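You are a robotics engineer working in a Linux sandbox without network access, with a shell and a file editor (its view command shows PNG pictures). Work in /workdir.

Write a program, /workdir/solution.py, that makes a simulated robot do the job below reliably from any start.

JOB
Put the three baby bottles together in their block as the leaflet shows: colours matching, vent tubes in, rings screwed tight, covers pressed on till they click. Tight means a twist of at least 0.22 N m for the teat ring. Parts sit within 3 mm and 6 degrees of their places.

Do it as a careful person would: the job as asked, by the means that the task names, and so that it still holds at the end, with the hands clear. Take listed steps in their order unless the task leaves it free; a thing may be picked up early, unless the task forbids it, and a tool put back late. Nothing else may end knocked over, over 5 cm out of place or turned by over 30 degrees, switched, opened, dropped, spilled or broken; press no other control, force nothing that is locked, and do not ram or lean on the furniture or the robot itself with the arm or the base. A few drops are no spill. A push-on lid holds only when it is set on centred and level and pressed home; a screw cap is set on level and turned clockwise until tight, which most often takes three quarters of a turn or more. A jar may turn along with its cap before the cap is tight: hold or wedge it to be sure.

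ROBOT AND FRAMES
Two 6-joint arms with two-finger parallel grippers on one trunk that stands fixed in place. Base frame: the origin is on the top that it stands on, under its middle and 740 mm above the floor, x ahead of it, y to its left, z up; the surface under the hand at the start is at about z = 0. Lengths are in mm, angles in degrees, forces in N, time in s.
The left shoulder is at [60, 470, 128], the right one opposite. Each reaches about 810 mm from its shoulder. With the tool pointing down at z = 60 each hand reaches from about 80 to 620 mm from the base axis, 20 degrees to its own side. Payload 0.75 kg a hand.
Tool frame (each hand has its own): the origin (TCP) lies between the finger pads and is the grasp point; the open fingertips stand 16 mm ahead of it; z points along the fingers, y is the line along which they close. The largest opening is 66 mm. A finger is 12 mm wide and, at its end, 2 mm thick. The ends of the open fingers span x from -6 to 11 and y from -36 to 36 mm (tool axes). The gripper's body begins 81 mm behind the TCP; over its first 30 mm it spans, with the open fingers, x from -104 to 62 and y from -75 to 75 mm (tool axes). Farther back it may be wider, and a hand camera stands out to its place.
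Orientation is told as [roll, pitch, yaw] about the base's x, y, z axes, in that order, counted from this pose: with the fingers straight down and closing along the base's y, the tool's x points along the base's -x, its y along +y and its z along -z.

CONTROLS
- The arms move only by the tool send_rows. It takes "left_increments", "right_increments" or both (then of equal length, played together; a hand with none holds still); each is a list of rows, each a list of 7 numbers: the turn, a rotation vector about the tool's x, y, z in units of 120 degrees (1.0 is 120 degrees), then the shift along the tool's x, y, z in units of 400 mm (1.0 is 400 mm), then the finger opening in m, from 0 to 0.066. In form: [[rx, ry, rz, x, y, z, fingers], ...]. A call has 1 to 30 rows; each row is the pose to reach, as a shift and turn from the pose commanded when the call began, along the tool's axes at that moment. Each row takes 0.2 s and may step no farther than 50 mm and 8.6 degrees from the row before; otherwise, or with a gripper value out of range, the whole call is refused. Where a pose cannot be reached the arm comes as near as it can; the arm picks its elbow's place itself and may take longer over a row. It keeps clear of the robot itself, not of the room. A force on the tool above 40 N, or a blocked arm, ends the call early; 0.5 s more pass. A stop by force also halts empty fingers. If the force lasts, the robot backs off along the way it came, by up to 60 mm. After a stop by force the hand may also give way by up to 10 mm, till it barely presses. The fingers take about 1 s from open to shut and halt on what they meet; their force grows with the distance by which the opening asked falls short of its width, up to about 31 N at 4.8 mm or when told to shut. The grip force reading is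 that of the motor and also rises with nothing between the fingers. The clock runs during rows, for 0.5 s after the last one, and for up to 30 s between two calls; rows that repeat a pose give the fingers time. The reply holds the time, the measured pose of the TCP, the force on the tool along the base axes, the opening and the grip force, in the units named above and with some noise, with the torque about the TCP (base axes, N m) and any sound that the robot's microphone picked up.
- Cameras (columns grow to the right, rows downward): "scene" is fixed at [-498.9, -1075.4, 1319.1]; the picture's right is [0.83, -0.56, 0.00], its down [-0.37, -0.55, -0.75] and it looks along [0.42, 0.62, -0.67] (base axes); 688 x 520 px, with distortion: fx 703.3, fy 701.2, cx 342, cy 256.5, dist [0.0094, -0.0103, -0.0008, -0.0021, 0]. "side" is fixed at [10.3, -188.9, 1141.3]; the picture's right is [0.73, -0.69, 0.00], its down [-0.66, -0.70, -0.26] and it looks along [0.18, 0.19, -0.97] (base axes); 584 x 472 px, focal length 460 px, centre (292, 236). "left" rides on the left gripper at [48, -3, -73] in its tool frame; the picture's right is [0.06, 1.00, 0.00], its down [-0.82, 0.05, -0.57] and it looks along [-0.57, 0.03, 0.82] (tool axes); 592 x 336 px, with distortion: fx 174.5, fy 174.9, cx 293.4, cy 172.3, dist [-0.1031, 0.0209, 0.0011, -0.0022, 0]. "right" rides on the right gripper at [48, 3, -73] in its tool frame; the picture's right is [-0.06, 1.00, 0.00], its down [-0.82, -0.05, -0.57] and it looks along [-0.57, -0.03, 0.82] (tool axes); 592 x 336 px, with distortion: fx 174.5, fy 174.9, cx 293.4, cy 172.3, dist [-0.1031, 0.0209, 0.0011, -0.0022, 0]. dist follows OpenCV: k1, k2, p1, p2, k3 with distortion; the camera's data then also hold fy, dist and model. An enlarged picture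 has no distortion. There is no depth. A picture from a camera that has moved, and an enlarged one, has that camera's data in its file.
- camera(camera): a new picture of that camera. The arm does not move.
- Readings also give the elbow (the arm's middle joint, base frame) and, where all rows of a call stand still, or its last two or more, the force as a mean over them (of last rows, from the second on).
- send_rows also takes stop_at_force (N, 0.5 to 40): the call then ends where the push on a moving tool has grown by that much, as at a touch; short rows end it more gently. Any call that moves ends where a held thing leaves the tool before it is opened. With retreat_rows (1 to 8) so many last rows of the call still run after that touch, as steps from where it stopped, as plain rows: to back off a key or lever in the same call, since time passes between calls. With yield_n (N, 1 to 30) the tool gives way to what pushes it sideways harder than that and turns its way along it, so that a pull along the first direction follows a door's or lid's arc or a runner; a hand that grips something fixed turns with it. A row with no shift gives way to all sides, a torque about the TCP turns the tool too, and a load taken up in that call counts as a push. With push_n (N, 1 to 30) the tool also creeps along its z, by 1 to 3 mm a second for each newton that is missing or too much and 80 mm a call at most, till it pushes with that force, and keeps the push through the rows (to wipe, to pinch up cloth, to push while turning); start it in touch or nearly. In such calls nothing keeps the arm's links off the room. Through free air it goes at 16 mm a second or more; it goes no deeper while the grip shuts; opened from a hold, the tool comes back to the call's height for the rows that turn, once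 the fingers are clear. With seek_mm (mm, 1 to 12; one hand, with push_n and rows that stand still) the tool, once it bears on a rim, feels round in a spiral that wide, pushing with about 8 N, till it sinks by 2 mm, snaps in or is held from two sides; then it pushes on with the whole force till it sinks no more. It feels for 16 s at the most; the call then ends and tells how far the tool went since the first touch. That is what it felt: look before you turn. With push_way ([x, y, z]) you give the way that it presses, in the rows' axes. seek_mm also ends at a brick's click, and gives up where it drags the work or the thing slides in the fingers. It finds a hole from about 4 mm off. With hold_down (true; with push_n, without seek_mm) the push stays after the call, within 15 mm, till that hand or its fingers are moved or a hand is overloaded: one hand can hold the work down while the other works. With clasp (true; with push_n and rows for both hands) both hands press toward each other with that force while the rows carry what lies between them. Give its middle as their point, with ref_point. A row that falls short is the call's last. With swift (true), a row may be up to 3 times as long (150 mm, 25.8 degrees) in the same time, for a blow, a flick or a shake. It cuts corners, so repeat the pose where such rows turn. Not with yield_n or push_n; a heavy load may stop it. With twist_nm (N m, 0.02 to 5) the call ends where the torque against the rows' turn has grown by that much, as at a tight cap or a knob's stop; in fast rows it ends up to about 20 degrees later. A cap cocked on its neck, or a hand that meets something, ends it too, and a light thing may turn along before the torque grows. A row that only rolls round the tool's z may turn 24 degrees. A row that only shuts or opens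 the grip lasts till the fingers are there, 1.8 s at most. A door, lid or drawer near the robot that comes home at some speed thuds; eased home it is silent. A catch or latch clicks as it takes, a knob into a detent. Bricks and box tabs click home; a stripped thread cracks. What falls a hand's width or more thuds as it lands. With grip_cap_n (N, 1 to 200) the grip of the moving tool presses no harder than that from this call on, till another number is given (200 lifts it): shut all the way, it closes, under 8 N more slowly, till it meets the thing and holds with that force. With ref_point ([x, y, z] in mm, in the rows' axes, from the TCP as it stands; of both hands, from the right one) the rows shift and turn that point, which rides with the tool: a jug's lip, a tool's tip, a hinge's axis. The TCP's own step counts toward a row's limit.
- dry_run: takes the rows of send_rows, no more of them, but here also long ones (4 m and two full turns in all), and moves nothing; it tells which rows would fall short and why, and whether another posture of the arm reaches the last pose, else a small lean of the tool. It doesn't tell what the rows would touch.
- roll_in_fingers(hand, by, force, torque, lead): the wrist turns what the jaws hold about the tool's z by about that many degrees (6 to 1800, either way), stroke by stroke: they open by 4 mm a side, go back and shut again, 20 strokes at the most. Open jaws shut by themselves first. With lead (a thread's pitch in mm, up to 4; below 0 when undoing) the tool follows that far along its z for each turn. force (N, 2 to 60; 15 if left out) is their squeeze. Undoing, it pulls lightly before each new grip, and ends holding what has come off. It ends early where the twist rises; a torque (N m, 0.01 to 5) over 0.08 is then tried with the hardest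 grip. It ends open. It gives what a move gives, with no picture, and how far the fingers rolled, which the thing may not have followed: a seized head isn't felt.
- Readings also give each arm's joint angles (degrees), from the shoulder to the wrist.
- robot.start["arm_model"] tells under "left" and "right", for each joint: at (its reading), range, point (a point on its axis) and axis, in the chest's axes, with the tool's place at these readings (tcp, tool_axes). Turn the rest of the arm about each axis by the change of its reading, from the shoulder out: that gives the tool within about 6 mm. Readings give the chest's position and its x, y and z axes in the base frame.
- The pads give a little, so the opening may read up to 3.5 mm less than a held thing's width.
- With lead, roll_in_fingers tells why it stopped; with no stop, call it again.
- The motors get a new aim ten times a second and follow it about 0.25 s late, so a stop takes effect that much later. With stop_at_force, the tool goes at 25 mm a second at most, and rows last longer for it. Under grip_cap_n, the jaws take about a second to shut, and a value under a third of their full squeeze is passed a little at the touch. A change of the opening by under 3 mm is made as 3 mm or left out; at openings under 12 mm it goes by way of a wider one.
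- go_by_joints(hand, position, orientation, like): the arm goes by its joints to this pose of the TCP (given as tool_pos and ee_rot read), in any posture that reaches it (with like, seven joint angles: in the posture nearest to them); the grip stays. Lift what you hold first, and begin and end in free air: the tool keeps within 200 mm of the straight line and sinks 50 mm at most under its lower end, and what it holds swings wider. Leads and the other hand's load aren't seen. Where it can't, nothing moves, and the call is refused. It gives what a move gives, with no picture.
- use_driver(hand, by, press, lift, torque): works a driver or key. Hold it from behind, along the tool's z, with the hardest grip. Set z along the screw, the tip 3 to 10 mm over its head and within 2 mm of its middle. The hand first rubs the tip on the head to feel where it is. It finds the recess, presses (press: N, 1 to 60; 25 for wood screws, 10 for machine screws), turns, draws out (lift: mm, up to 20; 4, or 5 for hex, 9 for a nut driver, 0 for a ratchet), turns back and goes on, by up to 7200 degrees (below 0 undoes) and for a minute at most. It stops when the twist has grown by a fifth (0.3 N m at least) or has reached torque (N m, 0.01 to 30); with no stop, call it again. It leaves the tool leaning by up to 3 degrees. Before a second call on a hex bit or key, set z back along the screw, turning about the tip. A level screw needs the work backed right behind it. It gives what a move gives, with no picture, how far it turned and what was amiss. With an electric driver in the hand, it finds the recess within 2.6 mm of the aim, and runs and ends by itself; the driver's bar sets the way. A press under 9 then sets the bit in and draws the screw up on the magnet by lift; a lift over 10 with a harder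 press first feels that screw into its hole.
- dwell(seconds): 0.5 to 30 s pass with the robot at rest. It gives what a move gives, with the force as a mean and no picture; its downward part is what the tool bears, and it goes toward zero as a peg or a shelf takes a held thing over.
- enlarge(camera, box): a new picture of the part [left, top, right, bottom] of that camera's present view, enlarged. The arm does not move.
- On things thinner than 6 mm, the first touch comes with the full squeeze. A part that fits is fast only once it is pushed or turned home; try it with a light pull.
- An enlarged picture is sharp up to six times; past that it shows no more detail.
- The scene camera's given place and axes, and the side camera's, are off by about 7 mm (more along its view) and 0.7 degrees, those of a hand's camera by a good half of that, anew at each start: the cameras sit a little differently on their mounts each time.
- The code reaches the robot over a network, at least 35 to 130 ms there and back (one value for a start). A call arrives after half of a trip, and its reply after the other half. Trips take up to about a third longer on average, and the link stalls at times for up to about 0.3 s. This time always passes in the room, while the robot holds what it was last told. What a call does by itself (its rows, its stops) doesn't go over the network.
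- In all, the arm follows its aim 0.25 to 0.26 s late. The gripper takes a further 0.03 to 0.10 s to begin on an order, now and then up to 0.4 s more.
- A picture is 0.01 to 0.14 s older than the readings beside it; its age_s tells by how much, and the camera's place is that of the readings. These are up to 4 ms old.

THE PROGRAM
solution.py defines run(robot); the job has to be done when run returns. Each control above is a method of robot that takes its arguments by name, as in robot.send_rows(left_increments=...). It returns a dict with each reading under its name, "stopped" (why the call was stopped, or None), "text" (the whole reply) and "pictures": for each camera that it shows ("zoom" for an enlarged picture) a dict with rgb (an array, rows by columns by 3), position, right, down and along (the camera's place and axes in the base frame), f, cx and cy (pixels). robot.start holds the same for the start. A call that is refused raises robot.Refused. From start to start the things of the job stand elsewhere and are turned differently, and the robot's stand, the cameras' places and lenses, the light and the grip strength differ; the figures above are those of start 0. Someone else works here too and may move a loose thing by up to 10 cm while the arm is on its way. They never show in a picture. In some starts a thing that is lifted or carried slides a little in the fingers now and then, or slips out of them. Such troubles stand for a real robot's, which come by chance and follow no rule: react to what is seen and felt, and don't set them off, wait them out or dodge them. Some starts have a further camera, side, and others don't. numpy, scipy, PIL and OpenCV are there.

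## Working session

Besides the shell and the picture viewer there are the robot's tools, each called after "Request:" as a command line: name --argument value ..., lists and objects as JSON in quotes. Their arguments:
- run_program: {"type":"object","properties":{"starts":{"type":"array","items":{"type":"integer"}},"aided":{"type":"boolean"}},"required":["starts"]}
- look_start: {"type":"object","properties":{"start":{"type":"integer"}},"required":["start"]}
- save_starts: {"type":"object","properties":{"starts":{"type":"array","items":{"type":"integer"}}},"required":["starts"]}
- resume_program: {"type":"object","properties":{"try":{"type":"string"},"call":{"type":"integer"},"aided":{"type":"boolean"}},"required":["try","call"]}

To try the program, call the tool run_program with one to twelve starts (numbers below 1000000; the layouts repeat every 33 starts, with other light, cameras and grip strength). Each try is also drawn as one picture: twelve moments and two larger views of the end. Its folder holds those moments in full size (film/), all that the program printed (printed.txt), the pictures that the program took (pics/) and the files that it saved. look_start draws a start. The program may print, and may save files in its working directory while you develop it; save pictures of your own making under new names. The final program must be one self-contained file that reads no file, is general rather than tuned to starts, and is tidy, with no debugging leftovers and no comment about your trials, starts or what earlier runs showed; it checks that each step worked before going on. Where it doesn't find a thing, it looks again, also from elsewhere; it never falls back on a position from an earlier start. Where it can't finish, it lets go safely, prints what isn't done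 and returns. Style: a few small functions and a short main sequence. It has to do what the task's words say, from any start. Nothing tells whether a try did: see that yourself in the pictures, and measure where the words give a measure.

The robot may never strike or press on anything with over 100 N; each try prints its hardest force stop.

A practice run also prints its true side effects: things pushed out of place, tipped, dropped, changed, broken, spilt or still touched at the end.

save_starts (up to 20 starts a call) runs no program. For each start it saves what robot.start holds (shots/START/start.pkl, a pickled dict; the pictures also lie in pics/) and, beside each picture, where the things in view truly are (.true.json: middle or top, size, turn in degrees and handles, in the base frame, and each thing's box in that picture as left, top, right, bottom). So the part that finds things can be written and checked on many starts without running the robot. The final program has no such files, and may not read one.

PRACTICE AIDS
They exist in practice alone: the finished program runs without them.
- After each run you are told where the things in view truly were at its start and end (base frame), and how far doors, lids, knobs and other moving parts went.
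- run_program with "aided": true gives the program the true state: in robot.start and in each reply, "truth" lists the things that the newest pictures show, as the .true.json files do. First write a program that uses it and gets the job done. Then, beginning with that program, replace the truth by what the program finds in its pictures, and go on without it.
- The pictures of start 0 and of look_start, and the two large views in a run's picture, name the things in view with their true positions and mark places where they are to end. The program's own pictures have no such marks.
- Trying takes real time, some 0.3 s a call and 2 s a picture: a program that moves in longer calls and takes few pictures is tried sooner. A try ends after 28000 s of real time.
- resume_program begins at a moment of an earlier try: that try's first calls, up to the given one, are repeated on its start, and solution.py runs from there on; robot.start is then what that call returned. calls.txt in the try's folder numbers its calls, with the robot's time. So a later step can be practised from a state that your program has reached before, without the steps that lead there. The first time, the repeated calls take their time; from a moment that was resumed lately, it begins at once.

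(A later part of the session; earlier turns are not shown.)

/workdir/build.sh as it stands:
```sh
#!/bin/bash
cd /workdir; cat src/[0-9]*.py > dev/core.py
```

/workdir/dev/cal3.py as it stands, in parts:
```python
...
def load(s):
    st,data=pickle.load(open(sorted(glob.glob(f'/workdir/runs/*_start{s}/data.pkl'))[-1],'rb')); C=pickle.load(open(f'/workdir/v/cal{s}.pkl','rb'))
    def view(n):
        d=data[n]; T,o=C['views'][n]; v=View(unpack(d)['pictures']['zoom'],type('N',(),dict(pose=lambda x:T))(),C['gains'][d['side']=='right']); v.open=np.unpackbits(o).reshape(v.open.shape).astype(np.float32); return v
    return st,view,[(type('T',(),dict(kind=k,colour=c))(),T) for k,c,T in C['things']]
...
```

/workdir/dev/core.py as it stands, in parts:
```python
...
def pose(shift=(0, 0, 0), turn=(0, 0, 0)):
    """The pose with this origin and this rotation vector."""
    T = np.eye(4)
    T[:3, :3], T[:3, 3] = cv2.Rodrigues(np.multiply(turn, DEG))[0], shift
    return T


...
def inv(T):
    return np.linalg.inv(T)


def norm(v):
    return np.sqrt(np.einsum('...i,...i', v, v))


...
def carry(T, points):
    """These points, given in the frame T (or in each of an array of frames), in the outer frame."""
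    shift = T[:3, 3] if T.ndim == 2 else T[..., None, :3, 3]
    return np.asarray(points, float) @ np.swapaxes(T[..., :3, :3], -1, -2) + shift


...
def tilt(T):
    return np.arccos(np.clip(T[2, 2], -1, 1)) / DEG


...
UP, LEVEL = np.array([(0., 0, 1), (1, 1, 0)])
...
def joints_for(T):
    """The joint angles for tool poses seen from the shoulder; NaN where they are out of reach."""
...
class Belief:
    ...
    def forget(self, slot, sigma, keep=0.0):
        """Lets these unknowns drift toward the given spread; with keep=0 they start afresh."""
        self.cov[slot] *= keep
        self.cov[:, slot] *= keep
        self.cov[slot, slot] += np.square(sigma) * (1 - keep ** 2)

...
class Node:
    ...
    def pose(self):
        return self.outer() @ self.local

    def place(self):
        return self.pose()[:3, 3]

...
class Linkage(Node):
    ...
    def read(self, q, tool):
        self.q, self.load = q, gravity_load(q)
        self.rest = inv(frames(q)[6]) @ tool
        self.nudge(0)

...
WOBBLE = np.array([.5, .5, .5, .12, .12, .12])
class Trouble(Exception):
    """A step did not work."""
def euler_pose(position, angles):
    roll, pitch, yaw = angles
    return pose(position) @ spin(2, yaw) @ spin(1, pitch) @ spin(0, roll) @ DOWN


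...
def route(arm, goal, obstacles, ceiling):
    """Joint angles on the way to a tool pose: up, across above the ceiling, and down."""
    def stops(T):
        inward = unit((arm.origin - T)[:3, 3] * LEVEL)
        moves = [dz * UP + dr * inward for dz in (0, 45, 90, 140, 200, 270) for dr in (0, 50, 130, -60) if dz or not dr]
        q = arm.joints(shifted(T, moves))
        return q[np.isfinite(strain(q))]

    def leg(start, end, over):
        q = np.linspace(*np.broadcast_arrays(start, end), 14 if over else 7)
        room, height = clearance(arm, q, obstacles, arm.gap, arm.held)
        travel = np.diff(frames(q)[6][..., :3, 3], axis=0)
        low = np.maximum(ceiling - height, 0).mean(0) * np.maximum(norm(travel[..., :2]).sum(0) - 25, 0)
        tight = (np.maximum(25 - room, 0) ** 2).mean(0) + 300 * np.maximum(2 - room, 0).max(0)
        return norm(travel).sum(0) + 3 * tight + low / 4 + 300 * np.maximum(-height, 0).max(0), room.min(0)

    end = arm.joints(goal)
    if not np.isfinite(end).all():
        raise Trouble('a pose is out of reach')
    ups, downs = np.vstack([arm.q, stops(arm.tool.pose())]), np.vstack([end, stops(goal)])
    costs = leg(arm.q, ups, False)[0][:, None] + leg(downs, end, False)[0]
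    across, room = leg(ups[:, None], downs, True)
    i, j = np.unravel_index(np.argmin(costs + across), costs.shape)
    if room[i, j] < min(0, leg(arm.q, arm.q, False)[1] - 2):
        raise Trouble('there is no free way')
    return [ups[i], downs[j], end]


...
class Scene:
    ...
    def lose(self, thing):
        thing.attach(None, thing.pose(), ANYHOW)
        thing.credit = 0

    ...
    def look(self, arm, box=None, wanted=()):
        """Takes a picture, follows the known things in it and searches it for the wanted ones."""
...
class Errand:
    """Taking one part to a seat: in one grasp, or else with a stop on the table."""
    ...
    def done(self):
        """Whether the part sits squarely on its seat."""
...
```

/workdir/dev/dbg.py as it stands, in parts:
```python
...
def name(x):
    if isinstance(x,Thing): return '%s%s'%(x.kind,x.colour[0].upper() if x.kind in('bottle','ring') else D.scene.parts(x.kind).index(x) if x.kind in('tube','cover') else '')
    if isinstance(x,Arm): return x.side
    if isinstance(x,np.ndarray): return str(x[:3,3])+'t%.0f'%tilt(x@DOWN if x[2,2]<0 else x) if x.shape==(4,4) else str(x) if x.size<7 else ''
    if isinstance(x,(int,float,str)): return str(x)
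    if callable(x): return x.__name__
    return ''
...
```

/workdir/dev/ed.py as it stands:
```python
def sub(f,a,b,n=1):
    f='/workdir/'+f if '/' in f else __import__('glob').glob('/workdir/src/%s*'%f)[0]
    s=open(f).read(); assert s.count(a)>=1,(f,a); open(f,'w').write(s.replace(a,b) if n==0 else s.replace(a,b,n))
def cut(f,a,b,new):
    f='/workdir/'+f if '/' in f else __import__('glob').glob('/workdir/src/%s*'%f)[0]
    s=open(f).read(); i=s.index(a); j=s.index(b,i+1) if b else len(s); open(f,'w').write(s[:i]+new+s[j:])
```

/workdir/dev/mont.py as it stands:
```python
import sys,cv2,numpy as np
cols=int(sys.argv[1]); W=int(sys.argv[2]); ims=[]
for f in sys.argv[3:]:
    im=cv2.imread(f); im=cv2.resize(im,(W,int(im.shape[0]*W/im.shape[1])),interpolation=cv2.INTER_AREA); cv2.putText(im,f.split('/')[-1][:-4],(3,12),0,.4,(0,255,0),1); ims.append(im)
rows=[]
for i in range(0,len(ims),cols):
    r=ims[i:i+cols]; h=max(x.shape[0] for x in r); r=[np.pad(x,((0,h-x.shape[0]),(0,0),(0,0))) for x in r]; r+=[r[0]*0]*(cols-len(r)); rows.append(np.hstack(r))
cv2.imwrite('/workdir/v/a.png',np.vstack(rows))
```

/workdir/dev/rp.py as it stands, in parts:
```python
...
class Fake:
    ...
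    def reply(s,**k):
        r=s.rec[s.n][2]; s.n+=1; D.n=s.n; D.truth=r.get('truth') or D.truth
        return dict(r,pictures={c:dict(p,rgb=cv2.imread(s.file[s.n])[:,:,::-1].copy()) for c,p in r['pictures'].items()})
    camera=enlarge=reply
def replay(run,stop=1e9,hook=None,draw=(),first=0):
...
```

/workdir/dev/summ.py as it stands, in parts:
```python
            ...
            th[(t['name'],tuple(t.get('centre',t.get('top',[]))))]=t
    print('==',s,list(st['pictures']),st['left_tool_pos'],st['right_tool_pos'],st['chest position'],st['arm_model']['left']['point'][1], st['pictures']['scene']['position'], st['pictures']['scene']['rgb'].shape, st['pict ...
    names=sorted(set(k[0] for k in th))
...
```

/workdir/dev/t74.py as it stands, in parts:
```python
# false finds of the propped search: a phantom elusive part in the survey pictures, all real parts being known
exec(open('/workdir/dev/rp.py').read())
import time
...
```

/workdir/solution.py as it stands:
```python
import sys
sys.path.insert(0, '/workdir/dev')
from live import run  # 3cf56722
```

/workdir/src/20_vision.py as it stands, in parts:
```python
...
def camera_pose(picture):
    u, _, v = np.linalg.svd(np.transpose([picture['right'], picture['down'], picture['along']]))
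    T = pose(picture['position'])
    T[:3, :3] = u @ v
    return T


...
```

```bash
cd /workdir; cat lg.sh; ./lg.sh 047_start201 150 240 200 | grep -v "^#[0-9]* [0-9]*s *\. " | cut -c1-230 | head -130
```

```text
#!/bin/bash
# lg.sh run from to [width]
awk -v a=$2 -v b=$3 '{n=substr($1,2)+0} n>=a&&n<=b' /workdir/runs/$1/log.txt | grep -v '> travel\|> check_load\|> sight' | sed 's/  */ /g; s/\[ /[/g; s/ \]/]/g' | cut -d' ' -f1,3- | cut -c1-${4:-260}
#150 . r1 p[305.1 31.4 96.1] F[3 6 0] Tz-0.01 gap12.9 {'grip_cap_n': 18} 
#151 . r12 p[305.3 31.4 150.] F[-1 0 -1] Tz0.01 gap12.9 
#152 look r tube1 0.78 v0.7 s0.4 [19.1 -0.1 93.4] ax[-9.9 0.3] e[5 -1 0] t1/1
#152 > put right bottleO [0. 0. 41.5]t0 [209.4 -161.4 144.5]t10
#153 . r21 p[211.2 -166.7 235.2] F[1 4 2] Tz0.03 gap12.9 
#153 FORCED SPILL tube1 [5.3 44.7 0.]
#154 . r12 p[216.6 -121.6 233.9] F[2 3 0] Tz0.01 gap12.9 
#155 . r1 p[216.7 -121.3 233.9] F[1 5 2] Tz0.00 gap66.1 heard: thud
#156 . r8 p[215.8 -121.8 233.8] F[0 0 -1] Tz-0.07 gap0.0 
#156 !! TROUBLE the arm stopped: forced drop
#156 > recover 
#156 > lose tube1
#157 . r3 p[215.9 -121.8 233.9] F[-1 1 -2] Tz-0.04 gap0.0 
#157 > let_go right
#158 . r1 p[216. -121.7 234.] F[0 1 0] Tz0.01 gap16.0 
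#159 . r12 p[212.7 -130.4 293.6] F[2 4 3] Tz0.09 gap16.0 
#159 > fit_next tube
#159 > inspect [212.2 -119.3 0.] 45 270
#160 . r19 p[233.9 -178. 268.6] F[2 2 0] Tz0.06 gap16.0 
#161 look r block 0.81 v0.3 s0.5 [207.6 -163.4 -0.4] e[5 0 0] t0/0; bottleO 0.92 v1.0 s0.4 [-0.1 0. 8.1] ax[-0. -0.1] e[6 -1 0] t0/0; tube1(c0>1) 0.89 v1.0 s1.0 [35.2 -101.4 2.5] e[4 2 -2] t80/78
#162 look r block 0.90 v0.3 s0.7 [207.5 -163.3 -0.4] e[5 0 0] t0/0; bottleO 0.95 v1.0 s0.2 [-0.1 -0. 8.] ax[-0. -0.1] e[6 -1 0] t0/0
#163 look r block 0.91 v0.3 s0.9 [207.5 -163.3 -0.4] e[4 0 0] t0/0; bottleO 0.95 v1.0 s0.3 [-0.2 0. 8.1] ax[-0. -0.1] e[6 -1 0] t0/0
#163 > inspect [105.3 -88.8 0.] -45 270
#164 . r23 p[65.7 -127.6 271.8] F[-1 1 -1] Tz-0.09 gap16.0 
#165 look r tube1 0.86 v1.0 s1.4 [37. -104. 4.5] e[6 0 1] t78/78
#166 look r tube1 0.80 v1.0 s0.8 [36.6 -104.5 4.3] e[5 0 1] t79/78
#167 look r tube1 0.80 v1.0 s0.7 [36.5 -104.7 4.4] e[5 -1 0] t79/78
#167 > install tube1 bottleO
#167 > pick right tube1 [83. -94.2 23.8]t11 [0. 0. 55.]
#167 > reach_for right tube1 [83. -94.2 23.8]t11 24
#168 . r19 p[75.7 -98.2 85.7] F[0 4 0] Tz0.04 gap24.1 
#169 look r tube1 0.88 v0.8 s0.9 [36.5 -104.6 3.9] e[5 0 0] t79/78
#170 . r11 p[82. -97.4 47.8] F[0 2 -2] Tz-0.04 gap24.1 
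#171 look r tube1 0.87 v0.8 s0.9 [36.7 -104.6 3.8] e[5 0 0] t79/78
#172 . r11 p[86.6 -98.3 25.] F[0 -4 -1] Tz-0.03 gap24.1 
#172 home [-5.8 -0.9 21.6] -> [-0.8 -1.9 -1.1]
#173 . r1 p[86.6 -98. 25.4] F[-1 -4 0] Tz-0.07 gap6.4 {'grip_cap_n': 18} 
#174 . r12 p[87.7 -97. 79.4] F[0 5 -2] Tz-0.07 gap6.4 
#175 look r tube1 0.93 v0.3 s0.3 [49.1 -0. 9.8] ax[-57.3 0.] e[6 0 0] t79/78
#175 > put right [74.7 18.9 3.9]t78 [98.3 58.7 23.2]t12
#175 !! TROUBLE there is no free way
#175 > recover 
#176 . r3 p[87.7 -97.1 79.5] F[0 3 -1] Tz-0.08 gap6.4 
#177 . r11 p[87.9 -97.4 110.4] F[0 -1 -1] Tz-0.01 gap6.4 
#177 > fit_next tube
#177 > install tube1 bottleO
#177 > put right [74.7 18.9 3.9]t78 [98.3 58.7 23.2]t12
#177 !! TROUBLE there is no free way
#177 > recover 
#178 . r3 p[88. -97.4 110.5] F[0 -1 -1] Tz-0.05 gap6.4 
#179 . r11 p[87.8 -98.1 142.] F[-1 -2 -1] Tz-0.01 gap6.4 
#179 > fit_next tube
#179 > install tube1 bottleO
#179 > put right [74.7 18.9 3.9]t78 [98.3 58.7 23.2]t12
#179 !! TROUBLE there is no free way
#179 > recover 
#180 . r3 p[87.9 -98.4 142.3] F[0 -1 -2] Tz0.00 gap6.4 
#181 . r11 p[88.4 -100.5 170.9] F[0 -2 -2] Tz-0.03 gap6.4 
#181 > withdraw 
#181 > put right [74.7 18.9 3.9]t78 [98.3 58.7 23.2]t12
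#181 !! TROUBLE there is no free way
#181 > park right
#182 . r25 p[263.9 -473.3 317.6] F[-1 -1 -3] Tz0.04 gap6.4 
#182 > fit_next tube
#182 > install tube1 bottleO
#182 > put right [294.7 -41.1 3.9]t78 [318.3 -1.3 23.2]t12
#183 . r30 p[316.5 -4. 75.2] F[-5 -10 0] Tz0.06 gap6.4 
#184 . r2 p[317.1 -3.6 74.4] F[3 8 0] Tz-0.02 gap6.4 
#185 look r tube1 0.89 v0.3 s0.3 [48.9 -0.1 9.8] ax[-57.3 0.] e[6 1 0] t78/77
#186 . r11 p[317.4 -5.3 32.9] F[-1 -2 -1] Tz0.13 gap6.4 
#187 look r tube1 0.86 v0.3 s0.4 [48.7 -0. 9.8] ax[-57.3 0.1] e[6 2 -1] t79/77
#187 home [1.3 -0.1 0.4] -> [1.3 -0.1 0.4]
#188 . r19 p[316.2 -4.8 23.2] F[0 0 0] Tz0.08 gap6.4 
#188 at [0.3 0.3 -0.1] lead [0. 0.]
#188 LOWER tube1 [] True
#188 > let_go right
#189 . r1 p[315.9 -5.5 23.1] F[-4 -6 -1] Tz0.12 gap22.4 
#190 . r12 p[312.7 -16.9 84.] F[2 5 1] Tz0.02 gap22.4 
#191 look r tube1 0.87 v0.8 s0.8 [295. -41.5 2.4] e[6 2 -2] t79/78
#191 > pick left tube1 [340.5 37.1 25.4]t29 [0. 0. 55.]
#191 > reach_for left tube1 [340.5 37.1 25.4]t29 27
#191 > park right
#192 . r30 p[261.8 -473.1 320.1] F[4 1 3] Tz-0.06 gap22.4 
#193 . r1 p[261.9 -473.2 320.1] F[-2 1 -2] Tz0.00 gap22.4 
#194 . l28 p[350.8 62.1 77.5] F[7 -7 -1] Tz-0.01 gap26.6 
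#195 look l 
#196 . l11 p[340. 45.3 49.] F[2 -2 1] Tz0.00 gap26.6 
#197 look l 
#198 . l11 p[334.4 37.7 28.9] F[-2 2 -2] Tz0.01 gap26.6 
#198 home [4.9 8.6 20.] -> [-0.7 1.1 -0.2]
#199 . l1 p[334.8 37.6 29.4] F[-2 3 0] Tz0.02 gap12.6 {'grip_cap_n': 18} 
#200 . l12 p[335.7 38.8 83.] F[0 0 -4] Tz0.04 gap12.6 
#201 look l tube1 0.85 v0.8 s0.8 [68. -0.4 65.] ax[-43.5 0.5] e[6 1 -1] t77/78
#201 > put left bottleO [0. 0. 41.5]t0 [205.8 -158.9 143.3]t49
#202 . l30 p[196.5 -152.6 237.6] F[2 -15 3] Tz0.00 gap12.6 
#203 . l7 p[203.6 -156.1 233.5] F[0 -3 0] Tz0.05 gap12.6 
#203 FORCED SPILL tube1 [-15.4 -28.4 0.]
#204 . l11 p[188.4 -185.1 228.2] F[-1 4 -3] Tz-0.05 gap12.6 
#205 . l1 p[188.5 -184.7 228.1] F[0 0 0] Tz0.06 gap65.5 heard: thud
#206 . l8 p[188.7 -184.8 229.1] F[0 -5 2] Tz0.05 gap0.0 
#206 !! TROUBLE the arm stopped: forced drop
#206 > recover 
#206 > lose tube1
#207 . l3 p[189.3 -185. 231.7] F[1 -4 1] Tz0.02 gap0.0 
#207 > let_go left
#208 . l1 p[189.4 -184.5 231.4] F[0 1 0] Tz0.02 gap16.0 
#209 . l12 p[164.5 -146.3 269.9] F[0 2 -3] Tz0.00 gap16.0 
#209 > fit_next tube
#209 > inspect [192.6 -191. 0.] 45 270
#209 > park left
#210 . l30 p[266.5 467.5 320.] F[4 -2 4] Tz0.11 gap16.0 
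#211 . l9 p[265.6 467.4 318.8] F[1 0 0] Tz0.01 gap16.0 
#212 . r29 p[211.2 -251.4 269.5] F[2 2 0] Tz-0.04 gap22.4 
#213 look r bottleG 0.93 v1.0 s0.5 [-94.3 -0.2 7.9] ax[0.1 -0.] e[6 1 0] t0/0; tube1(c0>1) 0.68 v1.0 s1.2 [149.6 -144.7 2.8] e[6 2 1] t77/78
#214 look r bottleG 0.97 v1.0 s0.2 [-94.3 -0.2 7.9] ax[0.1 -0.] e[6 1 0] t0/0
#215 look r bottleG 0.97 v1.0 s0.1 [-94.3 -0.1 7.9] ax[0.1 -0.] e[6 1 0] t0/0
#215 > inspect [129.2 -212.4 0.] -45 270
#216 . r24 p[86.5 -244.9 272.2] F[-1 3 1] Tz-0.05 gap22.4 
#217 look r 
#218 look r 
#219 look r 
#219 > install tube1 bottleO
#219 > pick right tube1 [121. -225.9 29.8]t34 [0. 0. 55.]
#219 > reach_for right tube1 [121. -225.9 29.8]t34 27
#220 . r22 p[101.4 -248.1 83.7] F[-1 0 0] Tz-0.10 gap27.4 
#221 look r 
#222 . r11 p[116.2 -233.9 50.7] F[-1 0 -4] Tz0.01 gap27.4 
#223 look r 
#224 . r11 p[124.5 -222.6 34.1] F[0 4 0] Tz-0.04 gap27.4 
#224 home [-9.7 -9.9 17.5] -> [-0.7 0.9 0.8]
```

```bash
cd /workdir; grep -n "SPILL\|TROUBLE\|=== step\|(c0>1)\|(c1>0)\|> pick\|> put\|> screw" runs/047_start203/log.txt | cut -c1-250 | sed -n 20,90p
```

```text
277:#144 295s     > pick left tube2 [500.5 414.4  94. ]t10 [ 0.  0. 55.]
293:#153 314s     > put left bottleG [ 0.   0.  41.5]t0 [270.2  -7.3 142.5]t9
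315:#165 339s === step 5 tube real 494
318:#165 339s     > pick left tube1 [120.3 103.2  30. ]t34 [ 0.  0. 55.]
334:#174 357s     > put left bottleP [ 0.   0.  41.5]t0 [276.3 184.7 138.1]t50
354:#184 377s === step 6 ring real 545
357:#184 377s     > pick left ringG [119.6 165.7  19.9]t0 [ 0.  0. 55.]
372:#192 396s     > put left bottleG [  0.    0.  105.5]t0 [271.   -9.3 132.5]t0
375:#193 400s       FORCED SPILL ringG [-0.2 40.  -0. ]
379:#196 407s       !! TROUBLE the arm stopped: forced drop
469:#252 496s     look l block 0.80 v0.4 s0.6 [268.8  90.   -0.1] e[-4  0  0] t0/0; bottleG 0.93 v0.5 s0.8 [-97.4  -1.    8.4] ax[-0.3 -0.3] e[-4 -2  0] t0/1; bottleO 0.67 v0.4 s1.4 [1.8 0.6 8.3] ax[0. 0.] e[-5  0  0] t0/0; tube0 0.98 v0.4 s0.3 [ 0.4
478:#257 506s     > pick left ringG [271.5  45.   98.8]t19 [ 0.  0. 85.]
493:#265 523s     > put left bottleG [  0.    0.  105.5]t0 [266.5  -9.6 132.1]t20
496:#266 529s       FORCED SPILL ringG [-8.1  7.9 -0. ]
500:#269 536s       !! TROUBLE the arm stopped: forced drop
518:#279 560s     look l block 0.74 v0.3 s0.1 [268.9  89.4  -0. ] e[-4 -1  0] t0/0; bottleG 0.64 v0.5 s1.0 [-95.3   0.2   8.4] ax[-0.4 -0.3] e[-5  0  0] t0/0; bottleO 0.96 v0.5 s0.5 [1.4 0.5 8.4] ax[0.1 0. ] e[-5  0  0] t0/0; tube0 0.93 v1.0 s0.5 [ 0
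529:#286 569s     > pick left ringG [ 97.9 117.3  19.2]t0 [ 0.  0. 55.]
545:#295 588s     > put left bottleG [  0.    0.  105.5]t0 [271.7  -8.8 133. ]t0
731:#418 888s === step 7 ring real 1646
734:#418 888s     > pick left ringP [  74.6 -149.    21.3]t20 [ 0.  0. 55.]
751:#428 913s     > put left bottleP [  0.    0.  105.5]t0 [267.5 186.  137.6]t19
877:#512 1116s === step 8 ring real 2229
880:#512 1116s     > pick right ringO [ 234.4 -197.7   21.1]t20 [ 0.  0. 55.]
899:#522 1140s     > put right bottleO [  0.    0.  105.5]t0 [268.   89.4 136.4]t19
1040:#611 1354s === step 9 cover real 2766
```

```bash
cd /workdir/dev; python3 - <<'E'
from ed import *
sub('40','''        raise Trouble('there is no free way')''','''        arm.barred.append(end)
        raise Trouble('there is no free way')''')
E
cd ..; ./build.sh; grep -n "> put left bottle[OGP] \[ 0.   0.  41" runs/047_start226/log.txt | cut -c1-120
cat > dev/t75.py <<'E'
exec(open('/workdir/dev/rp.py').read())
stop=int(sys.argv[1]); S=replay('047_start226',stop=stop); arm=S.arms[0]; tube=arm.held
print('held',name(tube),'holder',name(tube.holder),'distance to seat %.0f'%norm(tube.place()-(tube.holder.pose()@tube.seat@pose(4*UP))[:3,3]))
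S.lose(tube); arm.held=None
start=S.robot.start; mount=inv(euler_pose(start['left_tool_pos'],start['left_ee_rot']))@camera_pose(start['pictures']['left'])
def pic(n):
    f=glob.glob('/workdir/runs/046_start226/pics/%03d_*.png'%n)[0]; p=json.load(open(f[:-3]+'json')); p['rgb']=cv2.imread(f)[:,:,::-1].copy(); return p
class R:
    def camera(s,**k): return dict(pictures=dict(left=s.p))
    def enlarge(s,**k): return dict(pictures=dict(zoom=s.p))
S.robot=R()
for n0 in (192,196):
    T=camera_pose(pic(n0))@inv(mount); arm.q=joints_for(inv(arm.origin)@T); arm.linkage.read(arm.q,inv(arm.origin)@T); arm.gap=16
    S.belief.forget(arm.tool.slot,WOBBLE,0)
    for k in range(3):
        S.robot.p=pic(n0+k); S.look(arm,[0] if k else None,S.sought)
        print(n0+k,'credit',tube.credit,tube.seen,name(tube.parent) if tube.parent else None,tube.local[:3,3],'tilt %.0f'%tilt(tube.local), carry(tube.pose(),(0,0,42.5)))
print('done?',Errand(S,tube,tube.holder).done())
E
export OMP_NUM_THREADS=1 OPENBLAS_NUM_THREADS=1
n=$(grep "> put left bottle[OGP] \[ 0.   0.  41" runs/047_start226/log.txt | sed -n 2p | cut -d' ' -f1 | tr -d '#'); echo $n; python3 dev/t75.py $((n+1))
```

```text
250:#131 275s     > put left bottleP [ 0.   0.  41.5]t0 [360.8 132.5 143.1]t10
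288:#149 309s     > put left bottleO [ 0.   0.  41.5]t0 [294.9  60.5 144. ]t11
327:#168 349s     > put left bottleG [ 0.   0.  41.5]t0 [230.3  -6.2 143.5]t39
149
held tube0 holder bottleO distance to seat 87
192 credit 0 False None [294.4  65.2 140.4] tilt 0 [294.5  65.2 182.9]
193 credit 1 True bottleO [ 8.7 -1.7 44. ] tilt 3 [293.   72.2  94. ]
194 credit 1 True bottleO [ 8.  -2.  43.2] tilt 2 [293.5  71.9  93.2]
196 credit 2 True bottleO [ 8.4 -3.3 42.1] tilt 2 [294.1  72.1  92.1]
197 credit 2 True bottleO [ 8.2 -4.5 42.2] tilt 2 [294.6  72.3  92.2]
198 credit 2 True bottleO [ 8.1 -5.1 42.2] tilt 2 [294.8  72.4  92.3]
done? False
```

```bash
cd /workdir; ./build.sh; python3 dev/lint.py | tail -2; cp dev/core.py solution.py; cp dev/core.py keep/v4.py
```

```text
undefined set()
long lines [] lines 1765
```

Request:
run_program --starts '[230,204,325,342,373,406]'

```text
start 230: the program ran to its end; ended at 1419 s after 640 calls; force stops 0; side effects: none; picture: runs/048_start230/film.png
truly, at the start (base frame, mm): bottle block middle [169.0, -48.0, 15.0], turned 73.0 degrees; vented bottle middle [300.0, 229.0, 56.0], turned 132.0 degrees; vent tube middle [271.0, 156.0, 43.0], turned -97.0 degrees; vented bottle middle [177.0, 174.0, 56.0], turned -128.0 degrees; vent tube middle [365.0, 207.0, 14.0], turned 139.0 degrees; vented bottle middle [363.0, 3.0, 56.0], turned 106.0 degrees; vent tube middle [328.0, 366.0, 43.0], turned 114.0 degrees; teat ring middle [348.0, -587.0, 27.0], turned 42.0 degrees; teat cover middle [594.0, -378.0, 25.0], turned -115.0 degrees; teat ring middle [245.0, -312.0, 27.0], turned 103.0 degrees; teat cover middle [306.0, -215.0, 25.0], turned -164.0 degrees; teat ring middle [234.0, -512.0, 27.0],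 turned 180.0 degrees; teat cover middle [437.0, -303.0, 25.0], turned -39.0 degrees; tube stand middle [428.0, 189.0, 42.0], turned -91.0 degrees; bottle leaflet middle [604.0, -54.0, 133.0], turned -88.0 degrees
truly, at the end (base frame, mm): bottle block middle [169.0, -48.0, 15.0], turned 73.0 degrees; vented bottle middle [141.0, -139.0, 64.0], turned 102.0 degrees; vent tube middle [198.0, 43.0, 92.0], turned -86.0 degrees; vented bottle middle [169.0, -47.0, 64.0], turned -119.0 degrees; vent tube middle [141.0, -140.0, 92.0], turned -99.0 degrees; vented bottle middle [197.0, 42.0, 64.0], turned 115.0 degrees; vent tube middle [169.0, -47.0, 92.0], turned 77.0 degrees; teat ring middle [141.0, -139.0, 135.0], turned -50.0 degrees; teat cover middle [141.0, -139.0, 145.0], turned -153.0 degrees; teat ring middle [169.0, -47.0, 135.0], turned -32.0 degrees; teat cover middle [169.0, -47.0, 145.0], turned -134.0 degrees; teat ring middle [197.0, 42.0, 135.0], turned 96.0 degrees; teat cover middle [197.0, 42.0, 145.0], turned 13.0 degrees; tube stand middle [428.0, 189.0, 42.0], turned -91.0 degrees

start 204: the program ran to its end; ended at 1706 s after 720 calls; force stops 0; side effects: none; picture: runs/048_start204/film.png
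truly, at the start (base frame, mm): bottle block middle [119.0, -30.0, 15.0], turned 90.0 degrees; vented bottle middle [184.0, 315.0, 56.0], turned -118.0 degrees; vent tube middle [202.0, 208.0, 43.0], turned -68.0 degrees; vented bottle middle [52.0, 169.0, 56.0], turned 11.0 degrees; vent tube middle [317.0, 62.0, 43.0], turned 153.0 degrees; vented bottle middle [-31.0, 297.0, 56.0], turned -95.0 degrees; vent tube middle [306.0, 381.0, 12.0], turned 117.0 degrees; teat ring middle [261.0, -148.0, 27.0], turned -179.0 degrees; teat cover middle [187.0, -283.0, 25.0], turned 166.0 degrees; teat ring middle [317.0, -292.0, 27.0], turned -95.0 degrees; teat cover middle [327.0, -465.0, 25.0], turned 99.0 degrees; teat ring middle [291.0, -578.0, 27.0], turned 114.0 degrees; teat cover middle [202.0, -530.0, 25.0], turned 111.0 degrees; bottle leaflet middle [488.0, 25.0, 133.0], turned -86.0 degrees; tube stand middle [305.0, 230.0, 42.0], turned -90.0 degrees
truly, at the end (base frame, mm): bottle block middle [119.0, -31.0, 15.0], turned 89.0 degrees; vented bottle middle [119.0, -126.0, 64.0], turned -78.0 degrees; vent tube middle [119.0, -33.0, 92.0], turned -9.0 degrees; vented bottle middle [119.0, -32.0, 64.0], turned 106.0 degrees; vent tube middle [119.0, 63.0, 92.0], turned -60.0 degrees; vented bottle middle [119.0, 64.0, 64.0], turned 126.0 degrees; vent tube middle [120.0, -126.0, 92.0], turned -137.0 degrees; teat ring middle [119.0, -126.0, 135.0], turned 79.0 degrees; teat cover middle [119.0, 64.0, 145.0], turned -152.0 degrees; teat ring middle [119.0, -32.0, 135.0], turned -157.0 degrees; teat cover middle [119.0, -126.0, 145.0], turned 176.0 degrees; teat ring middle [119.0, 64.0, 135.0], turned -119.0 degrees; teat cover middle [119.0, -32.0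, 145.0], turned -135.0 degrees; tube stand middle [305.0, 230.0, 42.0], turned -90.0 degrees; spare teats box middle [625.0, 420.0, 75.0], turned -83.0 degrees

start 325: the program ran to its end; ended at 1133 s after 530 calls; force stops 0; side effects: none; picture: runs/048_start325/film.png
truly, at the start (base frame, mm): bottle block middle [291.0, 62.0, 15.0], turned -131.0 degrees; vented bottle middle [285.0, 420.0, 56.0], turned -25.0 degrees; vent tube middle [342.0, 365.0, 12.0], turned -176.0 degrees; vented bottle middle [152.0, 268.0, 56.0], turned 118.0 degrees; vent tube middle [493.0, 304.0, 43.0], turned 100.0 degrees; vented bottle middle [380.0, 520.0, 56.0], turned 159.0 degrees; vent tube middle [200.0, 404.0, 43.0], turned 17.0 degrees; teat ring middle [468.0, -389.0, 27.0], turned -120.0 degrees; teat cover middle [353.0, -512.0, 25.0], turned -101.0 degrees; teat ring middle [70.0, -193.0, 27.0], turned 29.0 degrees; teat cover middle [241.0, -225.0, 25.0], turned 171.0 degrees; teat ring middle [107.0, -295.0, 27.0], turned 0.0 degrees; teat cover middle [333.0, -321.0, 25.0], turned -71.0 degrees; tube stand middle [439.0, 331.0, 42.0], turned -93.0 degrees; bottle leaflet middle [581.0, -18.0, 133.0], turned -102.0 degrees
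truly, at the end (base frame, mm): bottle block middle [292.0, 62.0, 15.0], turned -131.0 degrees; vented bottle middle [355.0, 132.0, 64.0], turned -167.0 degrees; vent tube middle [227.0, -9.0, 92.0], turned -64.0 degrees; vented bottle middle [292.0, 63.0, 64.0], turned -121.0 degrees; vent tube middle [293.0, 64.0, 92.0], turned 152.0 degrees; vented bottle middle [228.0, -9.0, 64.0], turned -101.0 degrees; vent tube middle [359.0, 125.0, 93.0], turned -145.0 degrees; teat ring middle [473.0, 102.0, 15.0], turned -176.0 degrees; teat cover middle [353.0, -512.0, 25.0], turned -101.0 degrees; teat ring middle [292.0, 63.0, 135.0], turned -89.0 degrees; teat cover middle [241.0, -225.0, 25.0], turned 171.0 degrees; teat ring middle [228.0, -9.0, 135.0], turned -3.0 degrees; teat cover middle [333.0, -321.0, 25.0], turned -71.0 degrees; tube stand middle [439.0, 331.0, 42.0], turned -93.0 degrees
Stopped, because a ring cannot be grasped.
Not fitted: purple ring, white cover, white cover, white cover

start 342: the program ran to its end; ended at 1335 s after 608 calls; force stops 0; side effects: none; picture: runs/048_start342/film.png
truly, at the start (base frame, mm): bottle block middle [182.0, 38.0, 15.0], turned 99.0 degrees; vented bottle middle [327.0, 172.0, 56.0], turned 116.0 degrees; vent tube middle [353.0, 68.0, 43.0], turned -31.0 degrees; vented bottle middle [295.0, 288.0, 56.0], turned 174.0 degrees; vent tube middle [485.0, 273.0, 43.0], turned -117.0 degrees; vented bottle middle [151.0, 303.0, 56.0], turned -99.0 degrees; vent tube middle [444.0, 461.0, 43.0], turned -74.0 degrees; teat ring middle [191.0, -315.0, 27.0], turned -118.0 degrees; teat cover middle [399.0, -231.0, 25.0], turned -68.0 degrees; teat ring middle [218.0, -504.0, 27.0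], turned 116.0 degrees; teat cover middle [390.0, -121.0, 25.0], turned 128.0 degrees; teat ring middle [334.0, -22.0, 27.0], turned -35.0 degrees; teat cover middle [182.0, -174.0, 25.0], turned -73.0 degrees; tube stand middle [391.0, 334.0, 42.0], turned -87.0 degrees; bottle leaflet middle [610.0, -54.0, 133.0], turned -80.0 degrees
truly, at the end (base frame, mm): bottle block middle [181.0, 38.0, 15.0], turned 99.0 degrees; vented bottle middle [197.0, -56.0, 64.0], turned -61.0 degrees; vent tube middle [167.0, 133.0, 92.0], turned 66.0 degrees; vented bottle middle [182.0, 38.0, 64.0], turned -33.0 degrees; vent tube middle [197.0, -56.0, 92.0], turned 32.0 degrees; vented bottle middle [167.0, 132.0, 64.0], turned 20.0 degrees; vent tube middle [182.0, 38.0, 92.0], turned 24.0 degrees; teat ring middle [197.0, -56.0, 135.0], turned -87.0 degrees; teat cover middle [182.0, 38.0, 145.0], turned -21.0 degrees; teat ring middle [182.0, 38.0, 135.0], turned -160.0 degrees; teat cover middle [167.0, 132.0, 145.0], turned 133.0 degrees; teat ring middle [167.0, 132.0, 135.0], turned -110.0 degrees; teat cover middle [197.0, -56.0, 145.0], turned -48.0 degrees; tube stand middle [391.0, 334.0, 42.0], turned -87.0 degrees

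start 373: the program ran to its end; ended at 1354 s after 606 calls; force stops 0; side effects: none; picture: runs/048_start373/film.png
truly, at the start (base frame, mm): bottle block middle [309.0, 14.0, 15.0], turned -93.0 degrees; vented bottle middle [346.0, 481.0, 56.0], turned -12.0 degrees; vent tube middle [187.0, 141.0, 43.0], turned 61.0 degrees; vented bottle middle [191.0, 65.0, 56.0], turned -21.0 degrees; vent tube middle [245.0, 233.0, 43.0], turned 78.0 degrees; vented bottle middle [90.0, 264.0, 56.0], turned 116.0 degrees; vent tube middle [425.0, 181.0, 12.0], turned 158.0 degrees; teat ring middle [327.0, -436.0, 27.0], turned 50.0 degrees; teat cover middle [386.0, -211.0, 25.0], turned -157.0 degrees; teat ring middle [109.0, -262.0, 27.0], turned 160.0 degrees; teat cover middle [456.0, -352.0, 25.0], turned 179.0 degrees; teat ring middle [420.0, -25.0, 27.0], turned 79.0 degrees; teat cover middle [305.0, -345.0, 25.0], turned -159.0 degrees; bottle leaflet middle [582.0, -44.0, 133.0], turned -95.0 degrees; tube stand middle [405.0, 330.0, 42.0], turned -90.0 degrees
truly, at the end (base frame, mm): bottle block middle [310.0, 14.0, 15.0], turned -93.0 degrees; vented bottle middle [315.0, 110.0, 64.0], turned 60.0 degrees; vent tube middle [309.0, 15.0, 92.0], turned 159.0 degrees; vented bottle middle [310.0, 15.0, 64.0], turned 94.0 degrees; vent tube middle [315.0, 110.0, 92.0], turned -156.0 degrees; vented bottle middle [305.0, -81.0, 64.0], turned 150.0 degrees; vent tube middle [305.0, -81.0, 92.0], turned 141.0 degrees; teat ring middle [315.0, 110.0, 135.0], turned -64.0 degrees; teat cover middle [315.0, 110.0, 145.0], turned 145.0 degrees; teat ring middle [310.0, 15.0, 135.0], turned 41.0 degrees; teat cover middle [310.0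, 15.0, 145.0], turned -132.0 degrees; teat ring middle [305.0, -81.0, 135.0], turned -95.0 degrees; teat cover middle [305.0, -81.0, 145.0], turned -130.0 degrees; tube stand middle [405.0, 330.0, 42.0], turned -90.0 degrees

start 406: the program ran to its end; ended at 1327 s after 610 calls; force stops 0; side effects: none; picture: runs/048_start406/film.png
truly, at the start (base frame, mm): bottle block middle [309.0, 14.0, 15.0], turned -93.0 degrees; vented bottle middle [346.0, 481.0, 56.0], turned -12.0 degrees; vent tube middle [187.0, 141.0, 43.0], turned 61.0 degrees; vented bottle middle [191.0, 65.0, 56.0], turned -21.0 degrees; vent tube middle [245.0, 233.0, 43.0], turned 78.0 degrees; vented bottle middle [90.0, 264.0, 56.0], turned 116.0 degrees; vent tube middle [424.0, 182.0, 12.0], turned 158.0 degrees; teat ring middle [328.0, -436.0, 27.0], turned 50.0 degrees; teat cover middle [386.0, -211.0, 25.0], turned -157.0 degrees; teat ring middle [109.0, -262.0, 27.0], turned 160.0 degrees; teat cover middle [456.0, -351.0, 25.0], turned 179.0 degrees; teat ring middle [420.0, -25.0, 27.0], turned 79.0 degrees; teat cover middle [305.0, -345.0, 25.0], turned -159.0 degrees; bottle leaflet middle [582.0, -44.0, 133.0], turned -95.0 degrees; tube stand middle [405.0, 330.0, 42.0], turned -90.0 degrees
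truly, at the end (base frame, mm): bottle block middle [309.0, 14.0, 15.0], turned -93.0 degrees; vented bottle middle [314.0, 109.0, 64.0], turned 65.0 degrees; vent tube middle [309.0, 15.0, 92.0], turned -86.0 degrees; vented bottle middle [309.0, 15.0, 64.0], turned -171.0 degrees; vent tube middle [314.0, 109.0, 92.0], turned -160.0 degrees; vented bottle middle [303.0, -80.0, 64.0], turned -15.0 degrees; vent tube middle [302.0, -80.0, 92.0], turned -36.0 degrees; teat ring middle [314.0, 109.0, 135.0], turned -69.0 degrees; teat cover middle [314.0, 109.0, 145.0], turned 149.0 degrees; teat ring middle [309.0, 15.0, 135.0], turned 127.0 degrees; teat cover middle [309.0, 15.0, 145.0], turned -132.0 degrees; teat ring middle [303.0, -80.0, 135.0], turned 106.0 degrees; teat cover middle [303.0, -80.0, 145.0], turned -131.0 degrees; tube stand middle [405.0, 330.0, 42.0], turned -90.0 degrees
```

```bash
cd /workdir; cat > dev/pmap.py <<'E'
import glob,os,sys,subprocess
run='/workdir/runs/'+sys.argv[1]
calls=[l.split() for l in open(run+'/calls.txt')]
ns=[int(c[0]) for c in calls if c[3] in('camera','enlarge')]
files=sorted((f for f in glob.glob(run+'/pics/*.png') if not os.path.basename(f).startswith('000_')),key=lambda f:int(os.path.basename(f).split('_')[0]))
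m=dict(zip(ns,files)); a,b=int(sys.argv[2]),int(sys.argv[3]); step=int(sys.argv[4]) if len(sys.argv)>4 else 1
print(' '.join('%s:%s:%s'%(c[0],c[1],os.path.basename(m[int(c[0])])[:-4] if int(c[0]) in m else 's') for c in calls if a<=int(c[0])<=b))
sel=[f for n,f in m.items() if a<=n<=b and 'zoom' not in f][::step][:20]
subprocess.run(['python3','/workdir/dev/mont.py','4','480']+sel)
E
python3 dev/pmap.py 048_start325 420 530
```

```text
420:944.9:s 421:946.4:s 422:947.7:s 423:950.3:s 424:951.4:s 425:952.6:s 426:955.1:s 427:956.3:s 428:957.9:s 429:960.4:s 430:961.6:s 431:963.0:s 432:965.9:s 433:969.1:s 434:969.1:487_left 435:970.5:s 436:971.4:s 437:974.4:s 438:981.0:s 439:981.0:492_left 440:981.4:493_zoom 441:981.6:494_zoom 442:987.3:s 443:987.3:496_left 444:987.5:497_zoom 445:987.7:498_zoom 446:988.9:s 447:989.7:s 448:992.6:s 449:998.6:s 450:998.6:504_left 451:998.8:505_zoom 452:998.9:506_zoom 453:1000.2:s 454:1001.0:s 455:1003.9:s 456:1009.7:s 457:1015.8:s 458:1015.8:512_left 459:1016.0:513_zoom 460:1016.1:514_zoom 461:1022.0:s 462:1022.0:516_left 463:1022.2:517_zoom 464:1022.4:518_zoom 465:1023.7:s 466:1024.4:s 467:1027.4:s 468:1033.4:s 469:1033.4:523_left 470:1033.6:524_zoom 471:1033.7:525_zoom 472:1035.1:s 473:1035.9:s 474:1038.8:s 475:1042.1:s 476:1042.2:530_left 477:1042.3:531_zoom 478:1042.5:532_zoom 479:1048.4:s 480:1048.4:534_left 481:1048.6:535_zoom 482:1048.8:536_zoom 483:1050.1:s 484:1050.9:s 485:1053.8:s 486:1059.8:s 487:1059.9:542_left 488:1060.1:543_zoom 489:1060.2:544_zoom 490:1061.6:s 491:1062.3:s 492:1065.3:s 493:1071.0:s 494:1077.0:s 495:1077.1:550_left 496:1077.2:551_zoom 497:1077.4:552_zoom 498:1083.3:s 499:1083.3:554_left 500:1083.5:555_zoom 501:1083.7:556_zoom 502:1085.0:s 503:1085.7:s 504:1088.7:s 505:1094.8:s 506:1094.9:561_left 507:1095.1:562_zoom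 508:1095.2:563_zoom 509:1096.6:s 510:1097.3:s 511:1100.3:s 512:1103.5:s 513:1103.5:568_left 514:1103.7:569_zoom 515:1103.9:570_zoom 516:1109.8:s 517:1109.8:573_left 518:1110.0:574_zoom 519:1110.3:575_zoom 520:1111.6:s 521:1112.3:s 522:1115.3:s 523:1121.3:s 524:1121.4:580_left 525:1121.6:581_zoom 526:1121.7:582_zoom 527:1123.1:s 528:1123.8:s 529:1126.8:s 530:1132.5:s
```

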